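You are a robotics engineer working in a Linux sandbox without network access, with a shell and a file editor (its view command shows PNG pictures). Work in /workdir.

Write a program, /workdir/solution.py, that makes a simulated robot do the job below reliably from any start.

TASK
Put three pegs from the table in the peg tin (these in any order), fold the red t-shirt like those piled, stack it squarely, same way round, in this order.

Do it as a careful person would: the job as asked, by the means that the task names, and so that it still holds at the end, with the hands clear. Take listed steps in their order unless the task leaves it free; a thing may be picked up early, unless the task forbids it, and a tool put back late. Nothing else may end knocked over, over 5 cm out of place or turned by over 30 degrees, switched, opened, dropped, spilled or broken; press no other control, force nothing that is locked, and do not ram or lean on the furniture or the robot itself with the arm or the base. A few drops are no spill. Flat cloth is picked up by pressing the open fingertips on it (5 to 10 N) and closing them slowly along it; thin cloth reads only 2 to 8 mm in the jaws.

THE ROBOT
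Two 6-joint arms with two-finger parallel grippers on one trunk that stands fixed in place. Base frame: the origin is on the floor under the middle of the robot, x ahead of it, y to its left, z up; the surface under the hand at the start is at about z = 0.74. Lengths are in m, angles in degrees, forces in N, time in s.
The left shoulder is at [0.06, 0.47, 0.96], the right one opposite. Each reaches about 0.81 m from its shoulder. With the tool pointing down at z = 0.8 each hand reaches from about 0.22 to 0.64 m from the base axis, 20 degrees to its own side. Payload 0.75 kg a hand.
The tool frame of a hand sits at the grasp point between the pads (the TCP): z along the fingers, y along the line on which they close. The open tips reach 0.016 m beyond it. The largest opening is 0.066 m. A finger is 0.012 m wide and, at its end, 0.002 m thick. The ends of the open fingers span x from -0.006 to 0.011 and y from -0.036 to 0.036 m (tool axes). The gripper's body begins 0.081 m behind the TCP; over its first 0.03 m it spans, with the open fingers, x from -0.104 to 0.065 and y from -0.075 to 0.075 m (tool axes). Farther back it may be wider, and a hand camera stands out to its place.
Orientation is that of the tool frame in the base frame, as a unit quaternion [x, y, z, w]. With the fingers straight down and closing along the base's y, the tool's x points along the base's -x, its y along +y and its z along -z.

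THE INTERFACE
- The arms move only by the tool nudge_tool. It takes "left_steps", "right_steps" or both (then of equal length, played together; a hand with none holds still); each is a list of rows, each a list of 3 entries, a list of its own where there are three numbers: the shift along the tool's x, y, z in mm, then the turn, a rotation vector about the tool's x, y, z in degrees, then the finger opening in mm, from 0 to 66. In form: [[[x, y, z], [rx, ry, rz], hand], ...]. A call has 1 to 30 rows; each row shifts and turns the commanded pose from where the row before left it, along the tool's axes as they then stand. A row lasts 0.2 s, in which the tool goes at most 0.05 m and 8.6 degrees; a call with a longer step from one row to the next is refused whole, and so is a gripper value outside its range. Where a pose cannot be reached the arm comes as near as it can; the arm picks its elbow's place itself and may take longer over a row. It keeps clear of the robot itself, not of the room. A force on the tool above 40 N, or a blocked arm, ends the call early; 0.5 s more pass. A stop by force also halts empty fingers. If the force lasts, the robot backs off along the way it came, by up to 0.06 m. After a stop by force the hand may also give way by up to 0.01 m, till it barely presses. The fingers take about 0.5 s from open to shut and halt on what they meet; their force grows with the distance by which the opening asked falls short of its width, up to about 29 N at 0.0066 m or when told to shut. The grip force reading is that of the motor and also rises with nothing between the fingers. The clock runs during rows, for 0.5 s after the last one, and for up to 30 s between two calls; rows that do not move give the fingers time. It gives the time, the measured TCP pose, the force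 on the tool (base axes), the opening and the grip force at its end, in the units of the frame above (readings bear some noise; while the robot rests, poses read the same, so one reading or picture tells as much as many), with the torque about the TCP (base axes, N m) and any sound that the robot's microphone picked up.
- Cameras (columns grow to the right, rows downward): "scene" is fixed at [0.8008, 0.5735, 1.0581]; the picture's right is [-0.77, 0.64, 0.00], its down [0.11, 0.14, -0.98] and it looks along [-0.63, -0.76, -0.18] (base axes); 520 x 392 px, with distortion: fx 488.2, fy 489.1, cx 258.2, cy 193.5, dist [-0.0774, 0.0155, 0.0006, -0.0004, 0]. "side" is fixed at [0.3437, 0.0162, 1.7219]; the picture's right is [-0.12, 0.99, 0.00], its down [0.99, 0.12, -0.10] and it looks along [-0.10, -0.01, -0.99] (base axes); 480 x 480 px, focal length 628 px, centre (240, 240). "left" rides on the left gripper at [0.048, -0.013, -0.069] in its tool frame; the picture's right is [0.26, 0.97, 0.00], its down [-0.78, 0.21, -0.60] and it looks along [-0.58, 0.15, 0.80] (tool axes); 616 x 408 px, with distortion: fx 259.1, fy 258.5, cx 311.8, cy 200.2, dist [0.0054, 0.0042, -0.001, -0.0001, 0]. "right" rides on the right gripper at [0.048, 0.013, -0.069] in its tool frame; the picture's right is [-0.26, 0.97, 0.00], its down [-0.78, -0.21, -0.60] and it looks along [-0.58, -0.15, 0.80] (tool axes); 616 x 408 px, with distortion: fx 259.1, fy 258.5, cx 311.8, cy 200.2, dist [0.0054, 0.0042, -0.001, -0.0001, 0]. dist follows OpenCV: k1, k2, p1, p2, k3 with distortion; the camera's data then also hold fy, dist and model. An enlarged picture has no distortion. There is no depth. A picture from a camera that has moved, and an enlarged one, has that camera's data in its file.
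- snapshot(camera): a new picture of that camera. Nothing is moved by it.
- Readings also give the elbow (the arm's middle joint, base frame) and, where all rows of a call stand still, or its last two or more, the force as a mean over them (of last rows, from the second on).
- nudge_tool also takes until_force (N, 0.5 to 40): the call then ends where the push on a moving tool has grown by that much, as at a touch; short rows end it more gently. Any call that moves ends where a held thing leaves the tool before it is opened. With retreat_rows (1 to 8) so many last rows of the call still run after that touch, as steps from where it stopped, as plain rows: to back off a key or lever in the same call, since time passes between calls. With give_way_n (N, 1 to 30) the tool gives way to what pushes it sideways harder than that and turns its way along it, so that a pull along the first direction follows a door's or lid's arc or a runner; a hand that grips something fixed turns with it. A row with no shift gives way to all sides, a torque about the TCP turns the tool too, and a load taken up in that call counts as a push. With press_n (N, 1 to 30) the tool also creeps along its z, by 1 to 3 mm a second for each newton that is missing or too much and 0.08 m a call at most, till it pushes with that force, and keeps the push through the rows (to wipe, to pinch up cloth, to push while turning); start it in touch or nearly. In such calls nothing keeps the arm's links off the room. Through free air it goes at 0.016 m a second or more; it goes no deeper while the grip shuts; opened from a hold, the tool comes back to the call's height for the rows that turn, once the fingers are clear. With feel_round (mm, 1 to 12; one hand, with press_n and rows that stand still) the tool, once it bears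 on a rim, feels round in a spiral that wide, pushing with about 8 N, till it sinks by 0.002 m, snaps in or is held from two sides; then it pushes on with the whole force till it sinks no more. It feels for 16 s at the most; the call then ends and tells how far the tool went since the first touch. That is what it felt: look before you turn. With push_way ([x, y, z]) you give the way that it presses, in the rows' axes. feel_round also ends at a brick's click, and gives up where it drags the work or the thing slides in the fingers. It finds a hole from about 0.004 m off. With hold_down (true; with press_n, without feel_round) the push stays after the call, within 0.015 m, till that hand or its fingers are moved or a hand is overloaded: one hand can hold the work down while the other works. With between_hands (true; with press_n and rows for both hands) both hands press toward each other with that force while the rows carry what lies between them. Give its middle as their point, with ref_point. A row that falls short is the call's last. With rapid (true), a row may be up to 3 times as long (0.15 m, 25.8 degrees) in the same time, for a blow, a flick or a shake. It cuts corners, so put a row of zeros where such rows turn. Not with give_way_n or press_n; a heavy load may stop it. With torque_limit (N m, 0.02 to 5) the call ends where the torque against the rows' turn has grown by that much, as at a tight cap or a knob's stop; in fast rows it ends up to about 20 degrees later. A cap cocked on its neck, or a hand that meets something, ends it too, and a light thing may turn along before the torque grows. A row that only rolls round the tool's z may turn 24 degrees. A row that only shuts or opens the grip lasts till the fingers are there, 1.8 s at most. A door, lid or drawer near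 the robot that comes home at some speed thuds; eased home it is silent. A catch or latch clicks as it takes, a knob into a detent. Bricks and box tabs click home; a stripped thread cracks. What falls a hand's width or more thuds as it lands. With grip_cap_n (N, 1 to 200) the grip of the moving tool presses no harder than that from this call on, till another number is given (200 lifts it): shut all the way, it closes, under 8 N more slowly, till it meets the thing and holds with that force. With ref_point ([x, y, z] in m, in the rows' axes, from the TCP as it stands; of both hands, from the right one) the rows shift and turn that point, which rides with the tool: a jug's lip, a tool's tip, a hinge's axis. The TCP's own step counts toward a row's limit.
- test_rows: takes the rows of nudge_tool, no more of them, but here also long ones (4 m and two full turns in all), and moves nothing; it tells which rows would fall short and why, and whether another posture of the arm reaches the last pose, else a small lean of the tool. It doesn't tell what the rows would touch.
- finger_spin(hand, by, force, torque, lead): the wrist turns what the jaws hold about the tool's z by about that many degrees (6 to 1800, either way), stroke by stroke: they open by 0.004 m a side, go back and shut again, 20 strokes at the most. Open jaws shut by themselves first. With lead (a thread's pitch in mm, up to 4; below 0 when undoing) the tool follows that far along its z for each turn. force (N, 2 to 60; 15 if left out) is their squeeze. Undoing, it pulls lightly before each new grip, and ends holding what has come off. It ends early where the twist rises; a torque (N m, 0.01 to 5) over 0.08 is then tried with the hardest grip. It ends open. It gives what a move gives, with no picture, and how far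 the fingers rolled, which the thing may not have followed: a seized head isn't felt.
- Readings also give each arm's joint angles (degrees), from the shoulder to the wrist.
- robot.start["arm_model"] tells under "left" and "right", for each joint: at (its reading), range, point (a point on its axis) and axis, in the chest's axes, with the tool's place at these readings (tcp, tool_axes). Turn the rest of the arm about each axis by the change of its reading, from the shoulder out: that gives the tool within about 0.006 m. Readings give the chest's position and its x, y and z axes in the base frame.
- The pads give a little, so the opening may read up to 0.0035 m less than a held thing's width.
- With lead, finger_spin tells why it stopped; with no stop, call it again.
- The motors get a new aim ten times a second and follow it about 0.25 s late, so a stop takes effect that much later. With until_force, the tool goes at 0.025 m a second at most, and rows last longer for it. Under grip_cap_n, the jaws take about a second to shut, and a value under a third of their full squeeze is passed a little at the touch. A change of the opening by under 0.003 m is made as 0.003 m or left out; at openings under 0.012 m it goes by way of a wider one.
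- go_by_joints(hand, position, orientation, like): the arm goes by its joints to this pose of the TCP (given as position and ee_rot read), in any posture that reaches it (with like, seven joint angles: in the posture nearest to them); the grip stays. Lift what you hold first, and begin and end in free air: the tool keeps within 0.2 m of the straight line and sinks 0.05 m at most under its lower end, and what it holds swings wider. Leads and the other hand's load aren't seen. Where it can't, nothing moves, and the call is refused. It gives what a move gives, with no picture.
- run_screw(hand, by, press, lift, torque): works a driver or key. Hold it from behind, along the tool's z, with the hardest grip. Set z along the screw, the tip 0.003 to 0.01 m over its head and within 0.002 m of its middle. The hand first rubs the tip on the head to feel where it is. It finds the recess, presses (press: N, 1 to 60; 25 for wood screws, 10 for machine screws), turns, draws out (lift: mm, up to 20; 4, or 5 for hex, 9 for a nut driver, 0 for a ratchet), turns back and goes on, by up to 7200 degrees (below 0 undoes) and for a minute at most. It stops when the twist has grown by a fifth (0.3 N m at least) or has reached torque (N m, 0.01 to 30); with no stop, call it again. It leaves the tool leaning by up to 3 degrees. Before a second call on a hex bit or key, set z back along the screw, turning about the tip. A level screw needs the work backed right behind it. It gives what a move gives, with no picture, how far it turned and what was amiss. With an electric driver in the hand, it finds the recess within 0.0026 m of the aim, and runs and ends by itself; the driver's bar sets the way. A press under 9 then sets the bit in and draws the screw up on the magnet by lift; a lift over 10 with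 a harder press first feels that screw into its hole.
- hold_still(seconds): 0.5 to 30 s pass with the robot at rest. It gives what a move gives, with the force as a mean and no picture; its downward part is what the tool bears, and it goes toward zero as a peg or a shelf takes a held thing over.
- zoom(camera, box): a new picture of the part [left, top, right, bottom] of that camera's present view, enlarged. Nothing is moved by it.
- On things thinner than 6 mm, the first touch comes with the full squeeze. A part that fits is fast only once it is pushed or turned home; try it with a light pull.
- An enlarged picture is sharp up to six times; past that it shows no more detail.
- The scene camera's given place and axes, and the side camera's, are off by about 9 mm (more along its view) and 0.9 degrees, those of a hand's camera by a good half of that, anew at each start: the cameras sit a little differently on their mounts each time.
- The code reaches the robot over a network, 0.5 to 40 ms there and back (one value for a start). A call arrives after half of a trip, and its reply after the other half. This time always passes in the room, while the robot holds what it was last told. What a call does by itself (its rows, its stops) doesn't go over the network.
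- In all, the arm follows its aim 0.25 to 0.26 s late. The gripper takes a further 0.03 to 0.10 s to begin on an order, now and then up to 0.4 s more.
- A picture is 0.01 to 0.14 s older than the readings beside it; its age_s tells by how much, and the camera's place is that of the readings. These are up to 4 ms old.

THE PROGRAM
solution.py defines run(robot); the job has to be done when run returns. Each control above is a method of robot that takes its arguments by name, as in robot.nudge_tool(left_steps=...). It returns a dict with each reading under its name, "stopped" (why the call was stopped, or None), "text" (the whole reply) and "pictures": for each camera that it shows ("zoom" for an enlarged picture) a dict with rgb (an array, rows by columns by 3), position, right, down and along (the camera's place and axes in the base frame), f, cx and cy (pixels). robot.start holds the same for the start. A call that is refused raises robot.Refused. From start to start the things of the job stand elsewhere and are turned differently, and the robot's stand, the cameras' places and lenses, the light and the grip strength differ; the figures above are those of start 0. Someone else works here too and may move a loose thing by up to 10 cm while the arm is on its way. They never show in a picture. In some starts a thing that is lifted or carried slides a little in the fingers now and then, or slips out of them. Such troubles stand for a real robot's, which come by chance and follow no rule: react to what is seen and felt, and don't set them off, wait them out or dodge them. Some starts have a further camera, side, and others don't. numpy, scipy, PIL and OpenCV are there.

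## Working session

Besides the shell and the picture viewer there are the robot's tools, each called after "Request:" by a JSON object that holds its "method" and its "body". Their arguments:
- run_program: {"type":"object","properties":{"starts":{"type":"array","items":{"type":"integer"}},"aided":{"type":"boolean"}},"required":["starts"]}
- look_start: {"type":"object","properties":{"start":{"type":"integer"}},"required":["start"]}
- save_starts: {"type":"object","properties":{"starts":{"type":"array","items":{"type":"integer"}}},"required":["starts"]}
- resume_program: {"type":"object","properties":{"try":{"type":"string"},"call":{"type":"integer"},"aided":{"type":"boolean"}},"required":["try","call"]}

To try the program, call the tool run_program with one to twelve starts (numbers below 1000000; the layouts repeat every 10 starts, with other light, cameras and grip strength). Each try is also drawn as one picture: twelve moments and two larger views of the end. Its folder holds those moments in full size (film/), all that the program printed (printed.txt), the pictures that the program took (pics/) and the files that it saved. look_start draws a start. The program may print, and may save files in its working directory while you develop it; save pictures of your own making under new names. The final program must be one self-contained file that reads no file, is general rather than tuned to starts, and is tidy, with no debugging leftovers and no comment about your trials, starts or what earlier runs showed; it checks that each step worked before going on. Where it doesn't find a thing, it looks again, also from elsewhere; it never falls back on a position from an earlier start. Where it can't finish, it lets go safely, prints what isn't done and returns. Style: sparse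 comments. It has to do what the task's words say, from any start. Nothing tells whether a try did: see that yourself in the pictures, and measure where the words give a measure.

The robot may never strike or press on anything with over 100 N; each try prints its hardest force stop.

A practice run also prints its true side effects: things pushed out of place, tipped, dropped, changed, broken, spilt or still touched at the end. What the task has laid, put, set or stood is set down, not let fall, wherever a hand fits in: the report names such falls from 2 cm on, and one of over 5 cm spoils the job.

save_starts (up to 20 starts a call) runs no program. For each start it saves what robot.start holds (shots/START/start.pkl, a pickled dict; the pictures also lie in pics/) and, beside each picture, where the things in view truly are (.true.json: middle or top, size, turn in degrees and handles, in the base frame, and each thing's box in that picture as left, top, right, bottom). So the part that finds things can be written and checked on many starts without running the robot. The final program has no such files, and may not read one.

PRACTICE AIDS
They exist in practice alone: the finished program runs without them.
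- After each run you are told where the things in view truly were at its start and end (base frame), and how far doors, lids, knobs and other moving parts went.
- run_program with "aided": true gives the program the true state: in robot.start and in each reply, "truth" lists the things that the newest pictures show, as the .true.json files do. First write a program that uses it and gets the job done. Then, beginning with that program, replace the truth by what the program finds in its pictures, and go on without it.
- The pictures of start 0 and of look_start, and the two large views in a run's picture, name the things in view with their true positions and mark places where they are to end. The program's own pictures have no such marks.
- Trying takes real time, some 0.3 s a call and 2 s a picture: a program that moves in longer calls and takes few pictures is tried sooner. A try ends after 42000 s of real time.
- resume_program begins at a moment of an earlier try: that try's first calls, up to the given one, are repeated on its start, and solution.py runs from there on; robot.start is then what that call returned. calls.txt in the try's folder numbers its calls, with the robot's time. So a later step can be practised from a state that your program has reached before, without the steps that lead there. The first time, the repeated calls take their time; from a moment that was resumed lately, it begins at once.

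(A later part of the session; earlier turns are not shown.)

```bash
cd /workdir; cat src/d_shirt.py
```

```text
# ---------------------------------------------------------------- the shirt

# Half the outline of a shirt that lies flat: along it from the collar's tips, and across.
HALF_SHIRT = np.array([(-0.007, 0), (0, 0.055), (-0.018, 0.07), (-0.043, 0.15), (-0.095, 0.245),
                       (-0.183, 0.197), (-0.17, 0.153), (-0.4, 0.153)])
SHIRT = np.r_[HALF_SHIRT[:0:-1] * [1, -1], HALF_SHIRT]
HEM, FLANK = HALF_SHIRT[-1]
HEM_X = 0.27


def shirt_depth(points):
    """How far inside the flat shirt's outline the points lie; below 0 outside."""
    place = np.array([0.7, 0.0, 0.0])
    shape = filled(to_table(place, SHIRT))
    return sample(distance_to(~shape) - distance_to(shape), to_table(place, points))


SHIRT_POINTS = lattice(0.48, 0.56, 0.004) + [HEM / 2, 0]
SHIRT_DEPTH = shirt_depth(SHIRT_POINTS)


class Cloth:
    """The red shirt's outline, from above."""

    def __init__(self, views, area, z, level):
        red, count = share(views, "red", z)
        self.mask = ndimage.binary_fill_holes(largest(grow(grow((red > level) & area, 1), -1)))
        self.points = SPOTS[self.mask]
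        self.evidence = blur((2.0 * self.mask - 1) * (count > 0), 1.5)
        self.face_up = (share(views, "yellow", z)[0][grow(self.mask, -4)] > 0.5).sum() > 40

    def tip(self, direction, among=slice(None)):
        points = self.points[among]
        reach = points @ unit(direction)
        return points[reach > reach.max() - 0.003].mean(0)

    def corners(self):
        """The corners of the largest triangle in the outline."""
        hull = cv2.convexHull(np.float32(self.points))[:, 0].astype(float)
        a, b = hull[:, None, None] - hull, hull[None, :, None] - hull
        area = a[..., 0] * b[..., 1] - a[..., 1] * b[..., 0]
        return hull[list(np.unravel_index(area.argmax(), area.shape))]

    def find(self):
        """The place of the flat shirt that best covers the outline."""
        weights = np.where(SHIRT_DEPTH > 0, 1.0, -1.0 * (SHIRT_DEPTH > -0.025))
        weights *= np.where(abs(SHIRT_POINTS[:, 1]) > FLANK + 0.025, 0.5, 1)
        middle = [HEM / 2, 0]
        near = norm(SPOTS - self.points.mean(0)) < 0.08
        place, _ = search(self.evidence, SHIRT_POINTS - middle, weights, range(-180, 180, 10), near, 4)
        return np.r_[to_table(place, np.negative(middle)), place[2]]

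    def fit(self, place, part):
        """The place near this one at which that part of the shirt's outline fits best."""
        part = part & (abs(SHIRT_DEPTH) < 0.02)
        middle = SHIRT_POINTS[part].mean(0)
        fitted, _ = refine(self.evidence, SHIRT_POINTS[part] - middle, np.sign(SHIRT_DEPTH[part]),
                           np.r_[to_table(place, middle), place[2]])
        return np.r_[to_table(fitted, -middle), fitted[2]]

    def cover(self, place, part):
        return np.mean(sample(self.evidence, to_table(place, SHIRT_POINTS[part & (SHIRT_DEPTH > 0.005)])) >= 0)


class Folder:
    """Spreads, folds and stacks the shirt."""

    def __init__(self, room):
        self.room, self.body = room, room.body
        across = SPOTS[cell([0.56, 0])[0].astype(int)][room.table[cell([0.56, 0])[0].astype(int)], 1]
        self.middle = float(np.clip(SPOTS[room.pile.mask, 1].max() + 0.24, 0.0, max(across.max() - 0.26, 0.0)))
        self.place = None

    def area(self):
        half = np.array([(0.2, 0.19), (0.42, 0.19), (0.45, 0.26), (0.68, 0.26), (0.74, 0.18)])
        return filled(np.r_[half, half[::-1] * [1, -1]] + [0, self.middle])

    def see(self, z=TABLE + 0.004, level=0.55, stops=((0.27, 1.07, -8),)):
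        views = []
        for x, height, lean in stops:
            views += self.room.look_from({h: pose((x, self.middle + 0.14 * SIDE[h]), height, 0, lean) for h in HANDS})
        return Cloth(views, self.room.table, z, level)

    def see_heap(self):
        room, views = self.room, []
        middle = self.see().points.mean(0)
        for turn in (0, -50):
            views += room.look_from({"left": pose(middle + 0.02 * way(turn), TABLE + 0.29, turn - 20, -20),
                "right": pose((middle[0] + 0.002 * turn, middle[1] - 0.32), TABLE + 0.28, 80 + turn / 3, 0)})
        return Cloth(views, room.table, TABLE + 0.006, 0.85)

    # ------------------------------------------------------------ taking hold and letting go

    def holds(self, hands):
        return all(0.0008 < self.body.width(h) < 0.03 for h in hands)

    def grip_at(self, hand, xy, yaw, lean=0):
        """A pose at the table with the fingertips as level as reach allows."""
        arm = self.body.arm[hand]
        level = arm.leaning(xy, TABLE, yaw, lean)
        return arm.eased(pose(xy, TABLE, yaw, lean) if level is None else level)

    def pinch(self, poses, opening, creep=None, hover=0.03, push=None):
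        """Presses the open fingertips down at the poses and shuts them, creeping that far meanwhile."""
        body = self.body
        creep = {h: np.r_[creep[h], 0, 0, 0, 0] if creep else 0 for h in poses}
        tilt = {h: opening / 2000 * abs(frame(p)[1][2, 1]) * UP for h, p in poses.items()}
        poses = {h: p + tilt[h] for h, p in poses.items()}
        if not body.travel({h: p + hover * UP for h, p in poses.items()}, dict.fromkeys(poses, opening), V.get('travel', TABLE + 0.1)):
            return False
        touch = {h: p + body.lag(h) for h, p in poses.items()}
        press = {h: p - V.get('press', 7) * 0.00067 * (body.arm[h].radius(p) / 0.37) ** 1.3 * UP for h, p in touch.items()}
        if not body.move(leg({h: p + 0.008 * UP for h, p in touch.items()}, speed=0.12), leg(press, speed=0.045)):
            return False
        if push is not None:
            press = {h: p + np.r_[push, 0, 0, 0, 0] for h, p in press.items()}
            body.move(leg(press, speed=0.06))
        body.move(leg({h: p + creep[h] - tilt[h] for h, p in press.items()}, dict.fromkeys(poses, 0), rows=4), leg(rows=2))
        return self.holds(poses)

    def let_go(self, onward, opening=24):
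        """Opens the hands and draws them up and on, so that what they held falls flat."""
        body = self.body
        here = {h: body.aim(h) for h in onward}
        body.move(leg(grip=dict.fromkeys(onward, opening), rows=2), leg(rows=1),
                  leg({h: p + np.r_[onward[h], 0.025, 0, 0, 0] for h, p in here.items()}, speed=0.08),
                  leg({h: p + np.r_[onward[h], 0.07, 0, 0, 0] for h, p in here.items()}))

    def put_down(self, poses, onward):
        body = self.body
        body.move(leg({h: p + body.lag(h) for h, p in poses.items()}, speed=0.08))
        self.let_go(onward)

    # ------------------------------------------------------------ spreading

    def spread(self, grips, span, ahead):
        """Hangs the shirt from two grips and lays it out by drawing it toward the robot."""
        body = self.body
        poses = {h: self.grip_at(h, xy, body.arm[h].heading(xy) * np.clip((xy[0] - 0.21) / 0.04, 0, 1))
                 for h, xy in grips.items()}
        if not self.pinch(poses, 45, hover=0.05):
            self.let_go(dict.fromkeys(grips, (0, 0)), 45)
            return False

        def hold(x, z, slope, lean=0, width=span):
            out = {h: ahead[h] * way(slope) for h in HANDS}
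            return {h: body.arm[h].leaning((x + out[h][0], self.middle + SIDE[h] * width / 2), z + out[h][1],
                                           -35 * SIDE[h], lean, 90) for h in HANDS}

        body.move(leg({h: p + 0.08 * UP for h, p in poses.items()}, speed=0.15),
                  leg(hold(0.43, 0.99, -90, 20, span - 0.04)), leg(hold(0.47, 1.2, -90, 30)), leg(rows=2))
        mark('lifted')
        far = V.get('far', 0.68)
        body.move(leg(hold(far, 1.18, -90, 40)), leg(rows=2), leg(hold(far, 1.09, -80, 40)), leg(hold(far - 0.08, 0.96, -60, 30)),
                  leg(hold(0.45, 0.84, -30, 20)), leg(hold(0.34, 0.785, -10, 10)), leg(hold(HEM_X + 0.012, 0.765, 0)))
        self.put_down(hold(HEM_X + 0.012, TABLE + 0.008, 0), {h: (-0.008, 0.008 * SIDE[h]) for h in HANDS})
        return True

    def locate(self, cloth):
        """The shirt's place, from the middle of its collar and of its hem."""
        u, v = SHIRT_POINTS.T
        rough = cloth.find()
        collar = cloth.fit(rough, (u > -0.07) & (abs(v) < 0.13))
        hem = cloth.fit(rough, u < -0.24)
        place = np.r_[collar[:2], wrap(bearing(collar[:2] - to_table(hem, [HEM, 0])))]
        say('LOCATE', rough, collar, hem, place, 'len', norm(collar[:2] - to_table(hem, [HEM, 0])), 'band', cloth.cover(place, abs(v) < 0.1), 'all', cloth.cover(place, v < 1), cloth.face_up)
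        return place

    # ------------------------------------------------------------ folding

    def fold(self, edges, crease, normal, height, lean=0):
        """Takes the edges, each a point and the way into the cloth, and lays them over the crease."""
        body = self.body
        for bite in (V.get('bite', 0.028), 0.045):
            opening = 0.042
            starts, ends, creep, held = {}, {}, {}, {}
            for h, (edge, inward) in edges.items():
                arm = body.arm[h]
                yaw = wrap(bearing(inward) + 90, arm.heading(edge), 180)
                starts[h] = self.grip_at(h, edge + (bite - opening / 2) * inward, yaw, lean)
                creep[h] = V.get('creep', 0.8) * opening / 2 * inward
                point = edge + bite * inward
                held[h] = np.r_[starts[h][:2] + creep[h], starts[h][2:]]
                ends[h] = arm.eased(np.r_[point + 2 * ((crease[h] - point) @ normal) * normal, TABLE + height, starts[h][3:]])
            if self.pinch(starts, 1000 * opening, creep):
                break
            self.let_go(dict.fromkeys(edges, (0, 0)), 40)
        else:
            return False
        half = {h: norm((ends[h] - held[h])[:2]) / 2 for h in edges}
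        body.move(*[leg({h: held[h] + t * (ends[h] - held[h]) + (rise * half[h] + lift) * UP
                         for h in edges}, speed=0.18)
                    for t, rise, lift in ((0.03, 0.25, 0.012), (0.2, 0.6, 0.012), (0.5, 0.75, 0.008), (0.8, 0.5, 0.004), (1, 0, 0.014))])
        held = self.holds(edges)
        self.put_down(ends, dict.fromkeys(edges, 0.015 * normal))
        return held

    def fold_side(self, cloth, side, height):
        place, half = self.place, self.room.pile.width / 2
        own, other = HANDS[::side]
        along, out = way(place[2]), side * way(place[2] + 90)
        u, v = to_thing(place, cloth.points).T
        sleeve = cloth.tip(out + 0.25 * along, u > -0.23), unit(-out - 0.2 * along)
        corner = cloth.tip(out - 0.8 * along, u < -0.3), unit(along - out)
        say('SIDE', side, to_thing(place, sleeve[0]), to_thing(place, corner[0]))
        top, bottom = place[:2] + half * out, place[:2] + (half - 0.005) * out
        if V.get('two', 1):
            return self.fold({own: sleeve, other: corner}, {own: top, other: bottom}, -out, height)
        corner = corner[0], unit(0.5 * along - out)
        return self.fold({own: sleeve}, {own: top}, -out, height) and self.fold({own: corner}, {own: bottom}, -out, 0.01)

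    def fold_hem(self, cloth):
        place = self.place
        along = way(place[2])
        u, v = to_thing(place, cloth.points).T
        low = u < np.percentile(u, 15)
        middle, half = (v[low].max() + v[low].min()) / 2, np.ptp(v[low]) / 2
        edges = {}
        for h in HANDS:
            at = middle + SIDE[h] * (half - 0.022)
            edges[h] = to_table(place, [u[abs(v - at) < 0.008].min(), at]), along
        crease = to_table(place, [u.max() - self.room.pile.length - 0.004, 0])
        say('HEM', middle, half, u.min(), u.max())
        return self.fold(edges, dict.fromkeys(HANDS, crease), along, 0.022, 28)

    # ------------------------------------------------------------ stacking

    def stack(self, cloth):
        body, arm, pile = self.body, self.body.arm["right"], self.room.pile
        u, v = to_thing(self.place, cloth.points).T
        middle = (np.percentile(v, 3) + np.percentile(v, 97)) / 2
        near = u[abs(v - middle) < 0.02].min()
        length = u.max() - near
        say('PACKET', length, np.ptp(v), middle)
        along, tilt = way(self.place[2]), V.get('tilt', 10)
        opening = 0.058 if tilt < 30 else 0.048
        slide = 0.03 if tilt > 20 else 0.0
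        low = to_table(self.place, [near - 0.008, middle])
        start = np.r_[low + opening / 2 * way(tilt)[0] * along, TABLE, self.place[2] + 90, tilt * along]
        while not arm.reaches(start + np.r_[0.03 * along, -0.012, 0, 0, 0]) and norm(start[4:]) < 55:
            start[4:] += 2 * way(start[3])
        body.move(leg({"left": pose((0.3, self.middle + 0.22), 1.05, -30, 0)}))
        creep = {"right": (0.8 if tilt < 20 else -0.3 if tilt < 30 else -0.6) * opening / 2 * along}
        if not self.pinch({"right": start}, 1000 * opening, creep, 0.04, slide * along if slide else None):
            return False
        mark('gripped')
        bite = 0.03
        toward = way(pile.place[2])
        goal = pile.place[:2] - (length / 2 - bite) * toward
        for lean in (tilt, 20, 10, 0, -10, -20):
            end = np.r_[goal, pile.z + 0.015, pile.place[2] - 90, lean * toward]
            if lean <= tilt and body.can(leg({"right": raised(end, 1.0)}), leg({"right": end - [0.01, 0, 0.01, 0, 0, 0]})):
                break
        say('END', end)

        def at(ahead, height, lean=1.0):
            return leg({"right": arm.eased(np.r_[end[:2] + ahead * toward, end[2] + height, end[3], lean * end[4:]])}, speed=0.15)

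        drag = V.get('drag', 0.03)
        here = body.aim("right")
        body.move(leg({"right": arm.eased(here + np.r_[0.02 * along, 0.07, 0, 0, 0])}, speed=0.12),
                  leg({"right": arm.eased(np.r_[here[:2] + 0.1 * along, TABLE + 0.22, here[3], 0, 0])}, speed=0.15),
                  leg({"right": arm.eased(np.r_[here[:2] + 0.08 * along, TABLE + 0.29, here[3], 0, 0])}))
        mark('hanging', 1)
        body.move(leg(at(length - bite + drag, length + 0.02, 0)[0]), leg(rows=2))
        mark('turned', 1)
        body.move(at(length - bite + drag, length - bite - 0.01, 0), at(0.7 * length + drag, 0.58 * length, 0.3),
                  at(0.4 * length, 0.25 * length, 0.7), at(0.02, 0.02), at(0, 0.008))
        mark('laid')
        self.put_down({"right": end}, {"right": -0.015 * toward})
        return True
```

```bash
cd /workdir; cat src/c_pegs.py; cat dev/exp9.py dev/spy.py dev/build.sh dev/load.py dev/stages.py
```

```text
# ---------------------------------------------------------------- the table's things

TOUR = [{"left": (0.26, 0.15, 1.07, 0, -8), "right": (0.26, -0.15, 1.07, 0, -8)},
        {"left": (0.33, 0.28, 1.00, -65, 0), "right": (0.30, -0.42, 1.04, 0, -15)},
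        {"left": (0.47, 0.16, 1.00, -90, 5), "right": (0.46, -0.36, 1.03, 60, 0)},
        {"left": (0.42, 0.12, 0.95, -30, 0), "right": (0.40, -0.20, 1.00, -45, 0)},
        {"left": (0.30, 0.24, 1.08, -30, -12), "right": (0.42, -0.26, 1.03, 15, -18)}]
OVERVIEW = {"left": (0.27, 0.11, 1.07, 0, -8), "right": (0.27, -0.23, 1.07, 0, -8)}


class Room:
    """The robot and what it knows of the table."""

    def __init__(self, robot):
        self.body = Body(robot)
        self.table = self.pile = self.tin = self.tin_view = self.tin_home = None
        self.pegs = []

    def survey(self):
        body = self.body
        body.move(leg(grip=dict.fromkeys(HANDS, OPEN), rows=2))
        views = body.look()
        for shift in (0, 0.06, -0.03):
            for stop in TOUR:
                body.move(leg({h: pose((x + shift, y), z - abs(shift), yaw, lean)
                               for h, (x, y, z, yaw, lean) in stop.items()}, dict.fromkeys(HANDS, OPEN)))
                views += body.look()
            if calibrate(list(body.arm.values()), views):
                self.table = find_table(views)
                self.pile = find_pile(views, self.table)
                self.tin = find_tin(views, self.table)
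                if self.pile is not None and self.tin is not None:
                    self.pegs = find_pegs(views, self.tin, self.free())
                    return
            views = views[-4:]
        raise GiveUp("the tin and the pile weren't found")

    def free(self):
        return self.table & ~grow(self.pile.mask, 9)

    def lookout(self, hand, xy, turn=0.0):
        """A pose from which the hand's camera sees that spot between the open fingers."""
        arm = self.body.arm[hand]
        yaw = arm.heading(xy) + turn
        for back in np.arange(0.1, 0.6, 0.03):
            lean = np.clip(np.degrees(np.arctan2(back, 0.33)) - 32, -15, 20)
            p = pose(xy[:2] - back * way(yaw), TABLE + 0.28, yaw, lean)
            p[0] = max(p[0], 0.25)
            if arm.reaches(p):
                break
        return p

    def stand_by(self, xy):
        """A pose for the left hand from which it watches the right one work."""
        place = np.array([0.3 + 0.4 * max(xy[0] - 0.3, 0), max(xy[1] + 0.3, 0.17)])
        return pose(place, TABLE + 0.3, bearing(xy[:2] - place), 0)

    def look_from(self, poses):
        self.body.travel(poses, {h: OPEN for h in poses if self.body.grip[h] > 0})
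        return self.body.look()

    def update_tin(self, views):
        tin = find_tin(views, self.table & (norm(SPOTS - self.tin[:2]) < 0.16))
        if tin is not None:
            self.tin = np.r_[tin[:2], wrap(tin[2], self.tin[2], 180)]
        return tin is not None

    def seek_tin(self):
        views = []
        for turn in (0, -40, 40):
            before = self.tin
            views += self.look_from({"right": self.lookout("right", self.tin, turn), "left": self.stand_by(self.tin)})
            self.tin_view = views[-2]
            if self.update_tin(views) and (norm(self.tin[:2] - before[:2]) < 0.02 or turn):
                return views
        self.survey()
        return views

    # ------------------------------------------------------------ pegs

    def stow_pegs(self, count=3):
        self.seek_tin()
        spare = max(len(self.pegs) - count, 0)
        slots, missed, checked = [], [], False
        for _ in range(6 * count):
            if not self.pegs or len(slots) >= count and len(self.pegs) <= spare:
                if checked:
                    break
                self.seek_pegs(thorough=len(slots) < count)
                checked = True
                continue
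            peg = min(self.pegs, key=lambda p: (sum(norm(p[:2] - m[:2]) < 0.03 for m in missed),
                                                -self.finger_room(p), norm(p[:2] - self.tin[:2])))
            self.pegs = [p for p in self.pegs if p is not peg]
            held, checked = self.pick_peg(peg, self.peg_slot(slots)[0]), False
            if held is None or not self.place_peg(held, slots):
                missed.append(peg)
                self.seek_pegs()
                self.pegs = [p for p in self.pegs if sum(norm(p[:2] - m[:2]) < 0.03 for m in missed) < 4]
        return len(slots) >= count and len(self.pegs) <= spare or checked and not self.pegs and bool(missed)

    def seek_pegs(self, thorough=False):
        views = self.seek_tin()
        for stop in TOUR if thorough else [OVERVIEW]:
            views += self.look_from({h: pose((x, y), z, yaw, lean) for h, (x, y, z, yaw, lean) in stop.items()})
        self.pegs = find_pegs(views, self.tin, self.free())

    def finger_room(self, peg):
        fingers = to_table(peg, [[0, 0.02], [0, -0.02]])
        gaps = [-box_depth(to_thing(p, fingers), *PEG[:2]).max() for p in self.pegs if p is not peg]
        return min(gaps + [-box_depth(to_thing(self.tin, fingers), *TIN[:2]).max() - 0.01, 0.015])

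    def peg_slot(self, taken):
        """The best pose to let a peg go in, and its place in the tin, beside those taken."""
        arm, inner = self.body.arm["right"], TIN[:2] - 0.01
        body = lattice(PEG[0], PEG[1], 0.018)
        best = -np.inf, None, None
        for angle in range(0, 360, 15):
            yaw = wrap(self.tin[2] + angle)
            least = arm.leaning(self.tin[:2] - 0.02 * way(yaw), TIN_FLOOR + 0.01, yaw)
            if least is None or abs(wrap(yaw - arm.heading(self.tin))) > 100:
                continue
            for xy in lattice(0.048, 0.048, 0.008):
                slot = np.r_[xy, angle]
                points = to_table(slot, body)
                score = min(box_depth(points, *inner).min(), 0.012)
                for other in taken:
                    score -= 0.3 * max(box_depth(to_thing(other, points), *PEG[:2]).max() + 0.004, 0)
                    score -= 0.3 * max(0.022 - norm(other[:2] - xy), 0)
                if len(taken) < 2:
                    score += 0.15 * min(abs(to_thing(slot, [0, 0])[1]), 0.021)
                if score < best[0]:
                    continue
                p = arm.leaning(to_table(self.tin, xy), TIN_FLOOR + 0.01, yaw, norm(least[4:]))
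                if p is not None:
                    lean = norm(p[4:])
                    back = 0.028 * np.tan(np.radians(lean)) + 0.01
                    fingers = to_table(slot, [[-back, 0.024], [-back, -0.024], [0.01, 0.024], [0.01, -0.024]])
                    score += min(box_depth(fingers, *inner).min() - 0.004, 0) - 0.0002 * lean
                    if score > best[0]:
                        best = score, p, slot
        if best[1] is None:
            raise GiveUp("the tin is out of reach")
        return best[1:]

    def peg_grip(self, peg, lean):
        """A clear pose to take the peg in, leaning as nearly as may be as it will over the tin."""
        arm = self.body.arm["right"]
        yaw = wrap(peg[2], arm.heading(peg), 180)
        leans = [t * way(yaw) for t in (25, 15) if t < lean + 5] + [(0, 0)]
        for tilt in leans + [(-10, 0), (-20, 0), (-30, 0)]:
            p = np.r_[peg[:2], TABLE, yaw, tilt]
            p[4:] = arm.eased(p - [0.008, 0, 0, 0, 0, 0])[4:]
            p[2] += 0.005 + abs(to_thing([0, 0, yaw], p[4:])) @ [0.00014, 0.00022]
            lower = p - [0.008, 0, 0.01, 0, 0, 0]
            if arm.reaches(p) and self.body.can(leg({"right": raised(lower, TABLE + 0.1)}), leg({"right": lower})):
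                return p
        return None

    def pick_peg(self, peg, slot):
        """Takes the peg up; gives the lean that it is held with, or None."""
        body = self.body
        if body.aim("right")[2] < TABLE + 0.09:
            body.move(leg({"right": raised(body.aim("right"), TABLE + 0.1)}))
        grip = self.peg_grip(peg, norm(slot[4:]))
        if grip is None:
            return None
        body.travel({"right": raised(grip, TABLE + 0.06), "left": self.stand_by(self.tin)}, {"right": OPEN})
        seen = find_pegs(body.look(["right"]), self.tin, self.free(), peg)
        if not seen or abs(wrap(seen[0][2] - peg[2], 0, 180)) > 25:
            return None
        grip = np.r_[seen[0][:2], grip[2], wrap(seen[0][2], grip[3], 180), grip[4:]] + body.lag("right")
        arrived = body.move(leg({"right": grip + 0.024 * UP}, {"right": 36}, rows=2),
                            leg({"right": grip}, speed=0.05))
        if arrived and body.at("right")[2] < TABLE + 0.016:
            body.move(leg(grip={"right": 0}, rows=3), leg(rows=2), leg({"right": grip + 0.04 * UP}, speed=0.1))
            if 0.009 < body.width("right") < 0.026:
                return grip[4:] @ way(grip[3])
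            body.move(leg({"right": grip + 0.004 * UP}, speed=0.1))
        body.move(leg(grip={"right": 36}))
        return None

    def place_peg(self, lean, slots):
        body = self.body
        for _ in range(3):
            goal, slot = self.peg_slot(slots)
            droop = PEG[0] / 2 * np.sin(np.radians(abs(norm(goal[4:]) - lean)))
            over = raised(goal, TABLE + TIN[2] + 0.035 + droop)
            way_there = np.linspace(body.aim("right"), over, 20)
            blocked = ((box_depth(to_thing(self.tin, way_there[:, :2]), *TIN[:2]) > -0.075)
                       | (sample(distance_to(self.pile.mask), way_there[:, :2]) < 0.075))
            rise = way_there[max(blocked.argmax() - 1, 0)]
            low = max(body.aim("right")[2], TABLE + 0.04 + droop * blocked.argmax() / 20)
            body.move(leg({"right": raised(rise, low), "left": self.stand_by(self.tin)}),
                      leg({"right": raised(rise, over[2] + 0.01)}))
            if body.width("right") < 0.009 or tin_stays(self.tin_view, *body.look(["left"]), self.tin):
                break
            self.seek_tin()
        else:
            goal, slot = self.peg_slot(slots)
            over = raised(goal, over[2])
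        body.move(leg({"right": over + 0.01 * UP}), leg({"right": over - 0.012 * UP}))
        if body.width("right") < 0.009:
            body.move(leg(grip={"right": 36}))
            return False
        goal = goal + 0.7 * droop * UP + body.lag("right")
        body.move(leg({"right": goal}, speed=0.06))
        body.move(leg(grip={"right": 1000 * body.width("right") + 9}), leg(rows=1),
                  leg({"right": raised(goal, TABLE + 0.11)}, speed=0.12))
        slots.append(slot)
        return True

    # ------------------------------------------------------------ the tin

    def tin_room(self, taken):
        """For each spot, the gap that the tin would leave there to what is taken."""
        half = int(norm(TIN[:2]) / 2 / CELL) + 1
        offsets = CELL * np.moveaxis(np.mgrid[-half:half + 1, -half:half + 1], 0, -1)
        shape = box_depth(to_thing([0, 0, self.tin[2]], offsets), *TIN[:2], 0.012) > 0
        return distance_to(cv2.dilate(np.uint8(taken), np.uint8(shape)) > 0)

    def park_tin(self, area):
        """Slides the tin out of that area."""
        for _ in range(3):
            self.seek_tin()
            room = self.tin_room(area)
            if sample(room, self.tin[None, :2])[0] > 0:
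                return
            if self.tin_home is None:
                self.tin_home = self.tin
            cost = (norm(SPOTS - self.tin[:2]) + 3 * np.maximum(self.body.arm["right"].radius(SPOTS) - 0.66, 0)
                    + 30 * np.maximum(0.012 - room, 0)
                    + 10 * np.maximum(0.045 - self.tin_room(self.pile.mask), 0)
                    + 50 * np.maximum(0.02 - self.tin_room(~self.table), 0))
            self.slide_tin(np.r_[spot(np.unravel_index(cost.argmin(), cost.shape)), self.tin[2]], self.pile.mask)

    def return_tin(self):
        for _ in range(4):
            if self.tin_home is None:
                break
            views = self.seek_tin()
            turn = wrap(self.tin_home[2] - self.tin[2], 0, 180)
            if norm(self.tin[:2] - self.tin_home[:2]) < 0.02 and abs(turn) < 12:
                self.tin_home = None
            else:
                taken = self.pile.mask | outline(views, "red", self.table, TABLE + 0.02)
                self.slide_tin(np.r_[self.tin_home[:2], self.tin[2] + turn], taken)
        return self.tin_home is None

    def slide_tin(self, goal, taken):
        body, arm = self.body, self.body.arm["right"]
        room = self.tin_room(taken)

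        def route_cost(via):
            points = np.r_[np.linspace(self.tin[:2], via, 15), np.linspace(via, goal[:2], 15)]
            return (norm(via - self.tin[:2]) + norm(goal[:2] - via) + 0.1 * arm.radius(via)
                    + 20 * np.maximum(0.025 - sample(room, points), 0).mean())

        middle = (self.tin + goal) / 2
        route = [self.tin, np.r_[min(middle[:2] + lattice(0.24, 0.24, 0.02), key=route_cost), middle[2]], goal]
        grips = []
        for wall in (0, 90, 180, 270):
            out = TIN[wall % 180 // 90] / 2 - 0.002
            for along in (0, 0.015, -0.015, 0.03, -0.03):
                xy = to_table([0, 0, wall], [out, along])
                yaw = wrap(self.tin[2] + wall + 90, arm.heading(self.tin), 180) - self.tin[2]
                for lean in range(0, 42, 4):
                    poses = [pose(to_table(p, xy), TABLE + TIN[2] - 0.016, p[2] + yaw, lean) for p in route]
                    if all(arm.reaches(p) for p in poses):
                        grips.append((lean + 150 * abs(along), poses))
                        break
        if not grips:
            raise GiveUp("the tin can't be reached to move it")
        first, via, last = min(grips, key=lambda g: g[0])[1]
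        body.travel({"right": first + 0.04 * UP}, {"right": OPEN})
        before = self.tin
        self.update_tin(body.look())
        if norm(self.tin[:2] - before[:2]) > 0.01 or abs(self.tin[2] - before[2]) > 10:
            return
        first = first + body.lag("right") + 0.004 * UP
        if body.move(leg({"right": first + 0.03 * UP}, {"right": 30}, rows=2), leg({"right": first}, speed=0.06)):
            body.move(leg(grip={"right": 0}, rows=3), leg(rows=2))
            if 0.001 < body.width("right") < 0.012:
                if body.move(leg({"right": via + 0.003 * UP}, speed=0.12), leg({"right": last + 0.003 * UP}, speed=0.12),
                             leg({"right": last})):
                    self.tin = goal
                else:
                    self.tin = np.r_[body.at("right")[:2] + before[:2] - first[:2], before[2]]
        body.move(leg(grip={"right": 24}), leg({"right": raised(body.aim("right"), TABLE + 0.1)}, speed=0.12))


V={}
def experiment(spy,S):
    global mark
    base=dict(drop=.045,again=0,two=1,tilt=10,creep=.8,bite=.028,drag=.03,far=.68,press=7)
    V.update(base); V.update({0:{},1:dict(tilt=42,two=0),2:dict(drop=0,again=1,tilt=25),3:dict(drop=.03,tilt=42,creep=0),
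      4:dict(drop=.06,two=0,bite=.035,drag=.06),5:dict(drop=0,again=1,tilt=42,bite=.035),6:dict(tilt=25,far=.71,press=10,drag=.06),
      7:dict(two=0,creep=0,tilt=25,press=10),8:dict(drop=.06,again=1,tilt=10,drag=0),9:dict(far=.71,tilt=42,drag=.06,press=5),10:dict(drop=.03,two=0,tilt=25,drag=.09),11:dict(again=1,tilt=42,creep=.4,far=.64)}[S])
    say(V)
    room=Room(spy); body=room.body; _watch(spy,body)
    def mark(tag,hands=0):
        if hands: spy.snapshot(camera='left'); _LOG[-1]['tag']=tag
        peek(spy,tag)
    body.move(leg(grip=dict.fromkeys(HANDS,0),rows=2),leg(rows=2))
    room.survey()
    say('pile',room.pile.place,room.pile.length,room.pile.width,room.pile.z,'tin',room.tin,'pegs',*room.pegs)
    say('stowed',room.stow_pegs()); peek(spy,'pegs')
    f=Folder(room); say('middle',f.middle)
    room.park_tin(f.area()); peek(spy,'parked')
    def see(tag,**kw):
        n=len(_LOG); c=f.see(**kw)
        for e in _LOG[n:]: e['tag']=tag
        peek(spy,tag); return c
    def heap():
        for _ in range(3):
            n=len(_LOG); c=f.see_heap()
            for e in _LOG[n:]: e['tag']='heap'
            k=c.corners(); k=k[np.argsort(k[:,0])[:2]]; k=k[np.argsort(-k[:,1])]; m=c.points.mean(0); say('corners',k)
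            V['travel']=TABLE+.14
            ok=f.spread({'left':k[0]+.014*unit(m-k[0]),'right':k[1]+.02*unit(m-k[1])},.295,{'left':0,'right':V['drop']})
            V['travel']=TABLE+.08
            if ok: return True
    if not heap(): return
    two=dict(stops=((.27,1.07,-8),(.43,1.04,-5)))
    c=see('spread',**two); f.place=f.locate(c); u,v=SHIRT_POINTS.T
    if V['again']:
        a=way(f.place[2]); g={}
        for h in HANDS:
            o=SIDE[h]*way(f.place[2]+90); g[h]=c.tip(o-1.3*a)+.015*unit(a-o)
        t={h:to_thing(f.place,p) for h,p in g.items()}; say('again',t)
        lo=min(t[h][0] for h in HANDS)
        f.spread(g,t['left'][1]-t['right'][1]+.015,{h:t[h][0]-lo for h in HANDS})
        c=see('spread2',**two); f.place=f.locate(c)
    if c.cover(f.place,abs(v)<.1)<.9 or abs(f.place[2])>35: say('not flat'); return
    say('side',f.fold_side(c,-1,.01)); c=see('side1',**two)
    new=c.fit(f.place,(v>-.07)); say('refit',f.place,new)
    old=c.fit(f.place,(u>-.07)&(v>-.08)&(v<.13)); say('collar',old)
    say('side',f.fold_side(c,1,.014)); c=see('side2',**two)
    say('collar',c.fit(f.place,(u>-.05)&(abs(v)<.08)))
    say('hem',f.fold_hem(c)); c=see('hem',z=TABLE+.01,level=.7,**two)
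    say('stack',f.stack(c))
    n=len(_LOG); p=room.pile.place
    for turn in (0,50): room.look_from({'right':room.lookout('right',p,turn),'left':room.stand_by(p)})
    room.look_from({'right':pose(p[:2]+[.02,.02],TABLE+.31,0,-18)})
    for e in _LOG[n:]: e['tag']='stacked'
    peek(spy,'stacked')
# dev only: records every call
import pickle as _pk, time as _tm, traceback as _tb, sys as _sys
_LOG=[]; _TXT=[]; _T0=_tm.time()
def say(*a):
    _TXT.append(' '.join(str(np.round(x,3) if isinstance(x,(np.ndarray,float)) else x) for x in a))
    with open('log.txt','a') as f: f.write(_TXT[-1]+'\n')
def _dump(): _pk.dump(_LOG,open('log.pkl','wb'))
def _who():
    return '<'.join([f.name for f in _tb.extract_stack()[::-1] if f.name not in('_who','call','move','look','<listcomp>','travel','can','run','_run')][:2])
class Spy:
    def __init__(s,r):
        s.r=r; s.Refused=r.Refused; s.start=r.start; s.n=0; s.body=None; s.truth={}; s.note(r.start,'start',{})
    def note(s,o,name,kw):
        e={k:v for k,v in o.items() if k!='pictures'}; e.update(n=s.n,call=name,who=_who(),kw=kw,pictures={})
        for c,p in (o.get('pictures') or {}).items():
            e['pictures'][c]=dict(p,rgb=None,jpg=cv2.imencode('.jpg',p['rgb'],[cv2.IMWRITE_JPEG_QUALITY,97,cv2.IMWRITE_JPEG_SAMPLING_FACTOR,cv2.IMWRITE_JPEG_SAMPLING_FACTOR_444])[1])
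        if s.body: e['offsets']={h:a.offsets.copy() for h,a in s.body.arm.items()}
        for t in o.get('truth') or []: s.truth[t['name']]=t
        _LOG.append(e)
    def __getattr__(s,name):
        def call(**kw):
            try: o=getattr(s.r,name)(**kw)
            except s.r.Refused as x: say('REFUSED',name,_who(),x); raise
            s.n+=1; s.note(o,name,kw)
            if name=='test_rows' and 'fall short' in o['text']: say(f'#{s.n}',_who(),o['text'][:150].replace('\n',' '))
            return o
        return call
def _watch(spy,body):
    spy.body=body; mv=body.move
    def move(*legs,**kw):
        plan=body.plan(legs); goal={h:body.arm[h].true_pose(*r[-1][1]) for h,r in plan.items()}; t0=body.now['t']
        ok=mv(*legs,**kw); o=body.now
        say(f"#{spy.n} {_who()} rows {len(next(iter(plan.values())))} t {o['t']} real {_tm.time()-_T0:.0f}",'' if ok else f"FAILED {o['stopped']}",*[f"\n     {h[0]} {np.round(g[:3],3).tolist()} {np.round(g[3:]).tolist()} e {np.round((body.at(h)-g)[:3]*1e3).tolist()} F {o[h+'_force']} w {o[h+'_gripper_width']*1e3:.1f}" for h,g in goal.items()])
        return ok
    body.move=move
def peek(spy,tag,cams=('side','scene')):
    for c in cams:
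        spy.snapshot(camera=c); _LOG[-1]['tag']=tag
    t=spy.truth.get('red t-shirt')
    if t: say('   PEEK',tag,{k:v for k,v in t.items() if k not in('name','corners')})
    _dump()
def run(robot):
    spy=Spy(robot)
    try: experiment(spy,IDS.get(round(float(robot.start['pictures']['scene']['position'][0]),4)))
    except Exception: say(_tb.format_exc()); print(_tb.format_exc()[-300:])
    _dump()
#!/bin/sh
# usage: dev/build.sh dev/expN.py
cd /workdir; cat src/[a-y]_*.py dev/ids.py dev/spy.py $1 > solution.py; python -m pyflakes solution.py 2>/dev/null; python -c "import ast;ast.parse(open('solution.py').read())"
import pickle,glob,sys
exec(''.join(open(f).read() for f in sorted(glob.glob('/workdir/src/[a-y]_*.py'))))
exec(open('/workdir/dev/show.py').read())
def load(d):
    L=pickle.load(open(f'/workdir/runs/{d}/log.pkl','rb')); last={}
    for e in L:
        last.update({k:v for k,v in e.items() if k.startswith(('left_','right_')) or k=='t'})
        for k,v in last.items(): e.setdefault(k,v)
    return L
def rgb_of(p): return cv2.imdecode(p['jpg'],1) if p.get('rgb') is None else p['rgb']
def views_of(L,es):
    arms={h:Arm(h,L[0]) for h in HANDS}; out=[]
    for e in es:
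        for h in HANDS:
            if h in e['pictures']:
                if 'offsets' in e: arms[h].offsets=e['offsets'][h]
                p=dict(e['pictures'][h]); p['rgb']=rgb_of(p)
                v=View(p,arms[h],(np.array(e[h+'_position']),Rotation.from_quat(e[h+'_ee_rot']).as_matrix())); v.rgb=cv2.undistort(p['rgb'],v.lens,np.array(p.get('dist',[0.]*5))); v.e=e; v.hand=h; out.append(v)
    return out
def save(name,img): cv2.imwrite('/workdir/tmp/'+name,np.ascontiguousarray(np.uint8(np.clip(img,0,255))[...,::-1]))
def plan_rgb(V,z):
    acc=np.zeros((ROWS,COLUMNS,3)); w=np.zeros((ROWS,COLUMNS))
    for v in V:
        s=v.shows(v.clear,z)*((v.place[2]-z)/norm(np.dstack([SPOTS-v.place[:2],np.full((ROWS,COLUMNS),v.place[2]-z)])))**8
        acc+=v.flat(v.rgb,z)*s[...,None]; w+=s
    return acc/(w[...,None]+1e-9)
def tagged(L,tag): return views_of(L,[e for e in L if e.get('tag')==tag])
def cut(o,x0=.74,x1=.2,y0=.3,y1=-.3):
    a,b=cell([x0,y0]).astype(int),cell([x1,y1]).astype(int); return np.uint8(o[a[0]:b[0],a[1]:b[1]].clip(0,255))
def peeked(L,tag,cam,k=-1):
    es=[e for e in L if e.get('tag')==tag and cam in e['pictures']]
    return rgb_of(es[k]['pictures'][cam]) if es else np.zeros((300,300,3),np.uint8)
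def redcrop(im,size=260,pad=30):
    r=im.astype(float); m=(r[...,0]>1.45*r[...,1])&(r[...,2]>.85*r[...,1])&(r[...,0]>60)
    if m.sum()<50: return cv2.resize(im,(size,size))
    y,x=np.nonzero(largest(grow(m,4))); h=max(np.ptp(y),np.ptp(x))/2+pad; c=((x.min()+x.max())/2,(y.min()+y.max())/2)
    return cv2.resize(cv2.getRectSubPix(im,(int(2*h),int(2*h)),c),(size,size),interpolation=cv2.INTER_CUBIC)
exec(open('/workdir/dev/load.py').read())
run,starts,tags=sys.argv[1],sys.argv[2].split(','),sys.argv[3].split(','); ims=[]
for s in starts:
    L=load(f'{run}_start{s}')
    for tag in tags:
        V=tagged(L,tag)
        if not V: ims.append(np.zeros((270,270,3),np.uint8)); continue
        if tag.startswith('stacked'):
            t=[t for e in L for t in e.get('truth') or [] if 'yellow' in t['name']][-1]; c=t['centre']
            o=np.uint8(plan_rgb(V[-1:],.80)); drawbox(o,np.r_[c[:2],t['yaw']+90],(.229,.189)); o=cv2.resize(cut(o,c[0]+.18,c[0]-.18,c[1]+.18,c[1]-.18),(270,270))
        else: o=cut(plan_rgb(V,.746),y0=.28,y1=-.26)
        ims.append(label(o,f'{s} {tag}'))
save('a.png',grid(ims,int(sys.argv[4]) if len(sys.argv)>4 else len(tags)))
```

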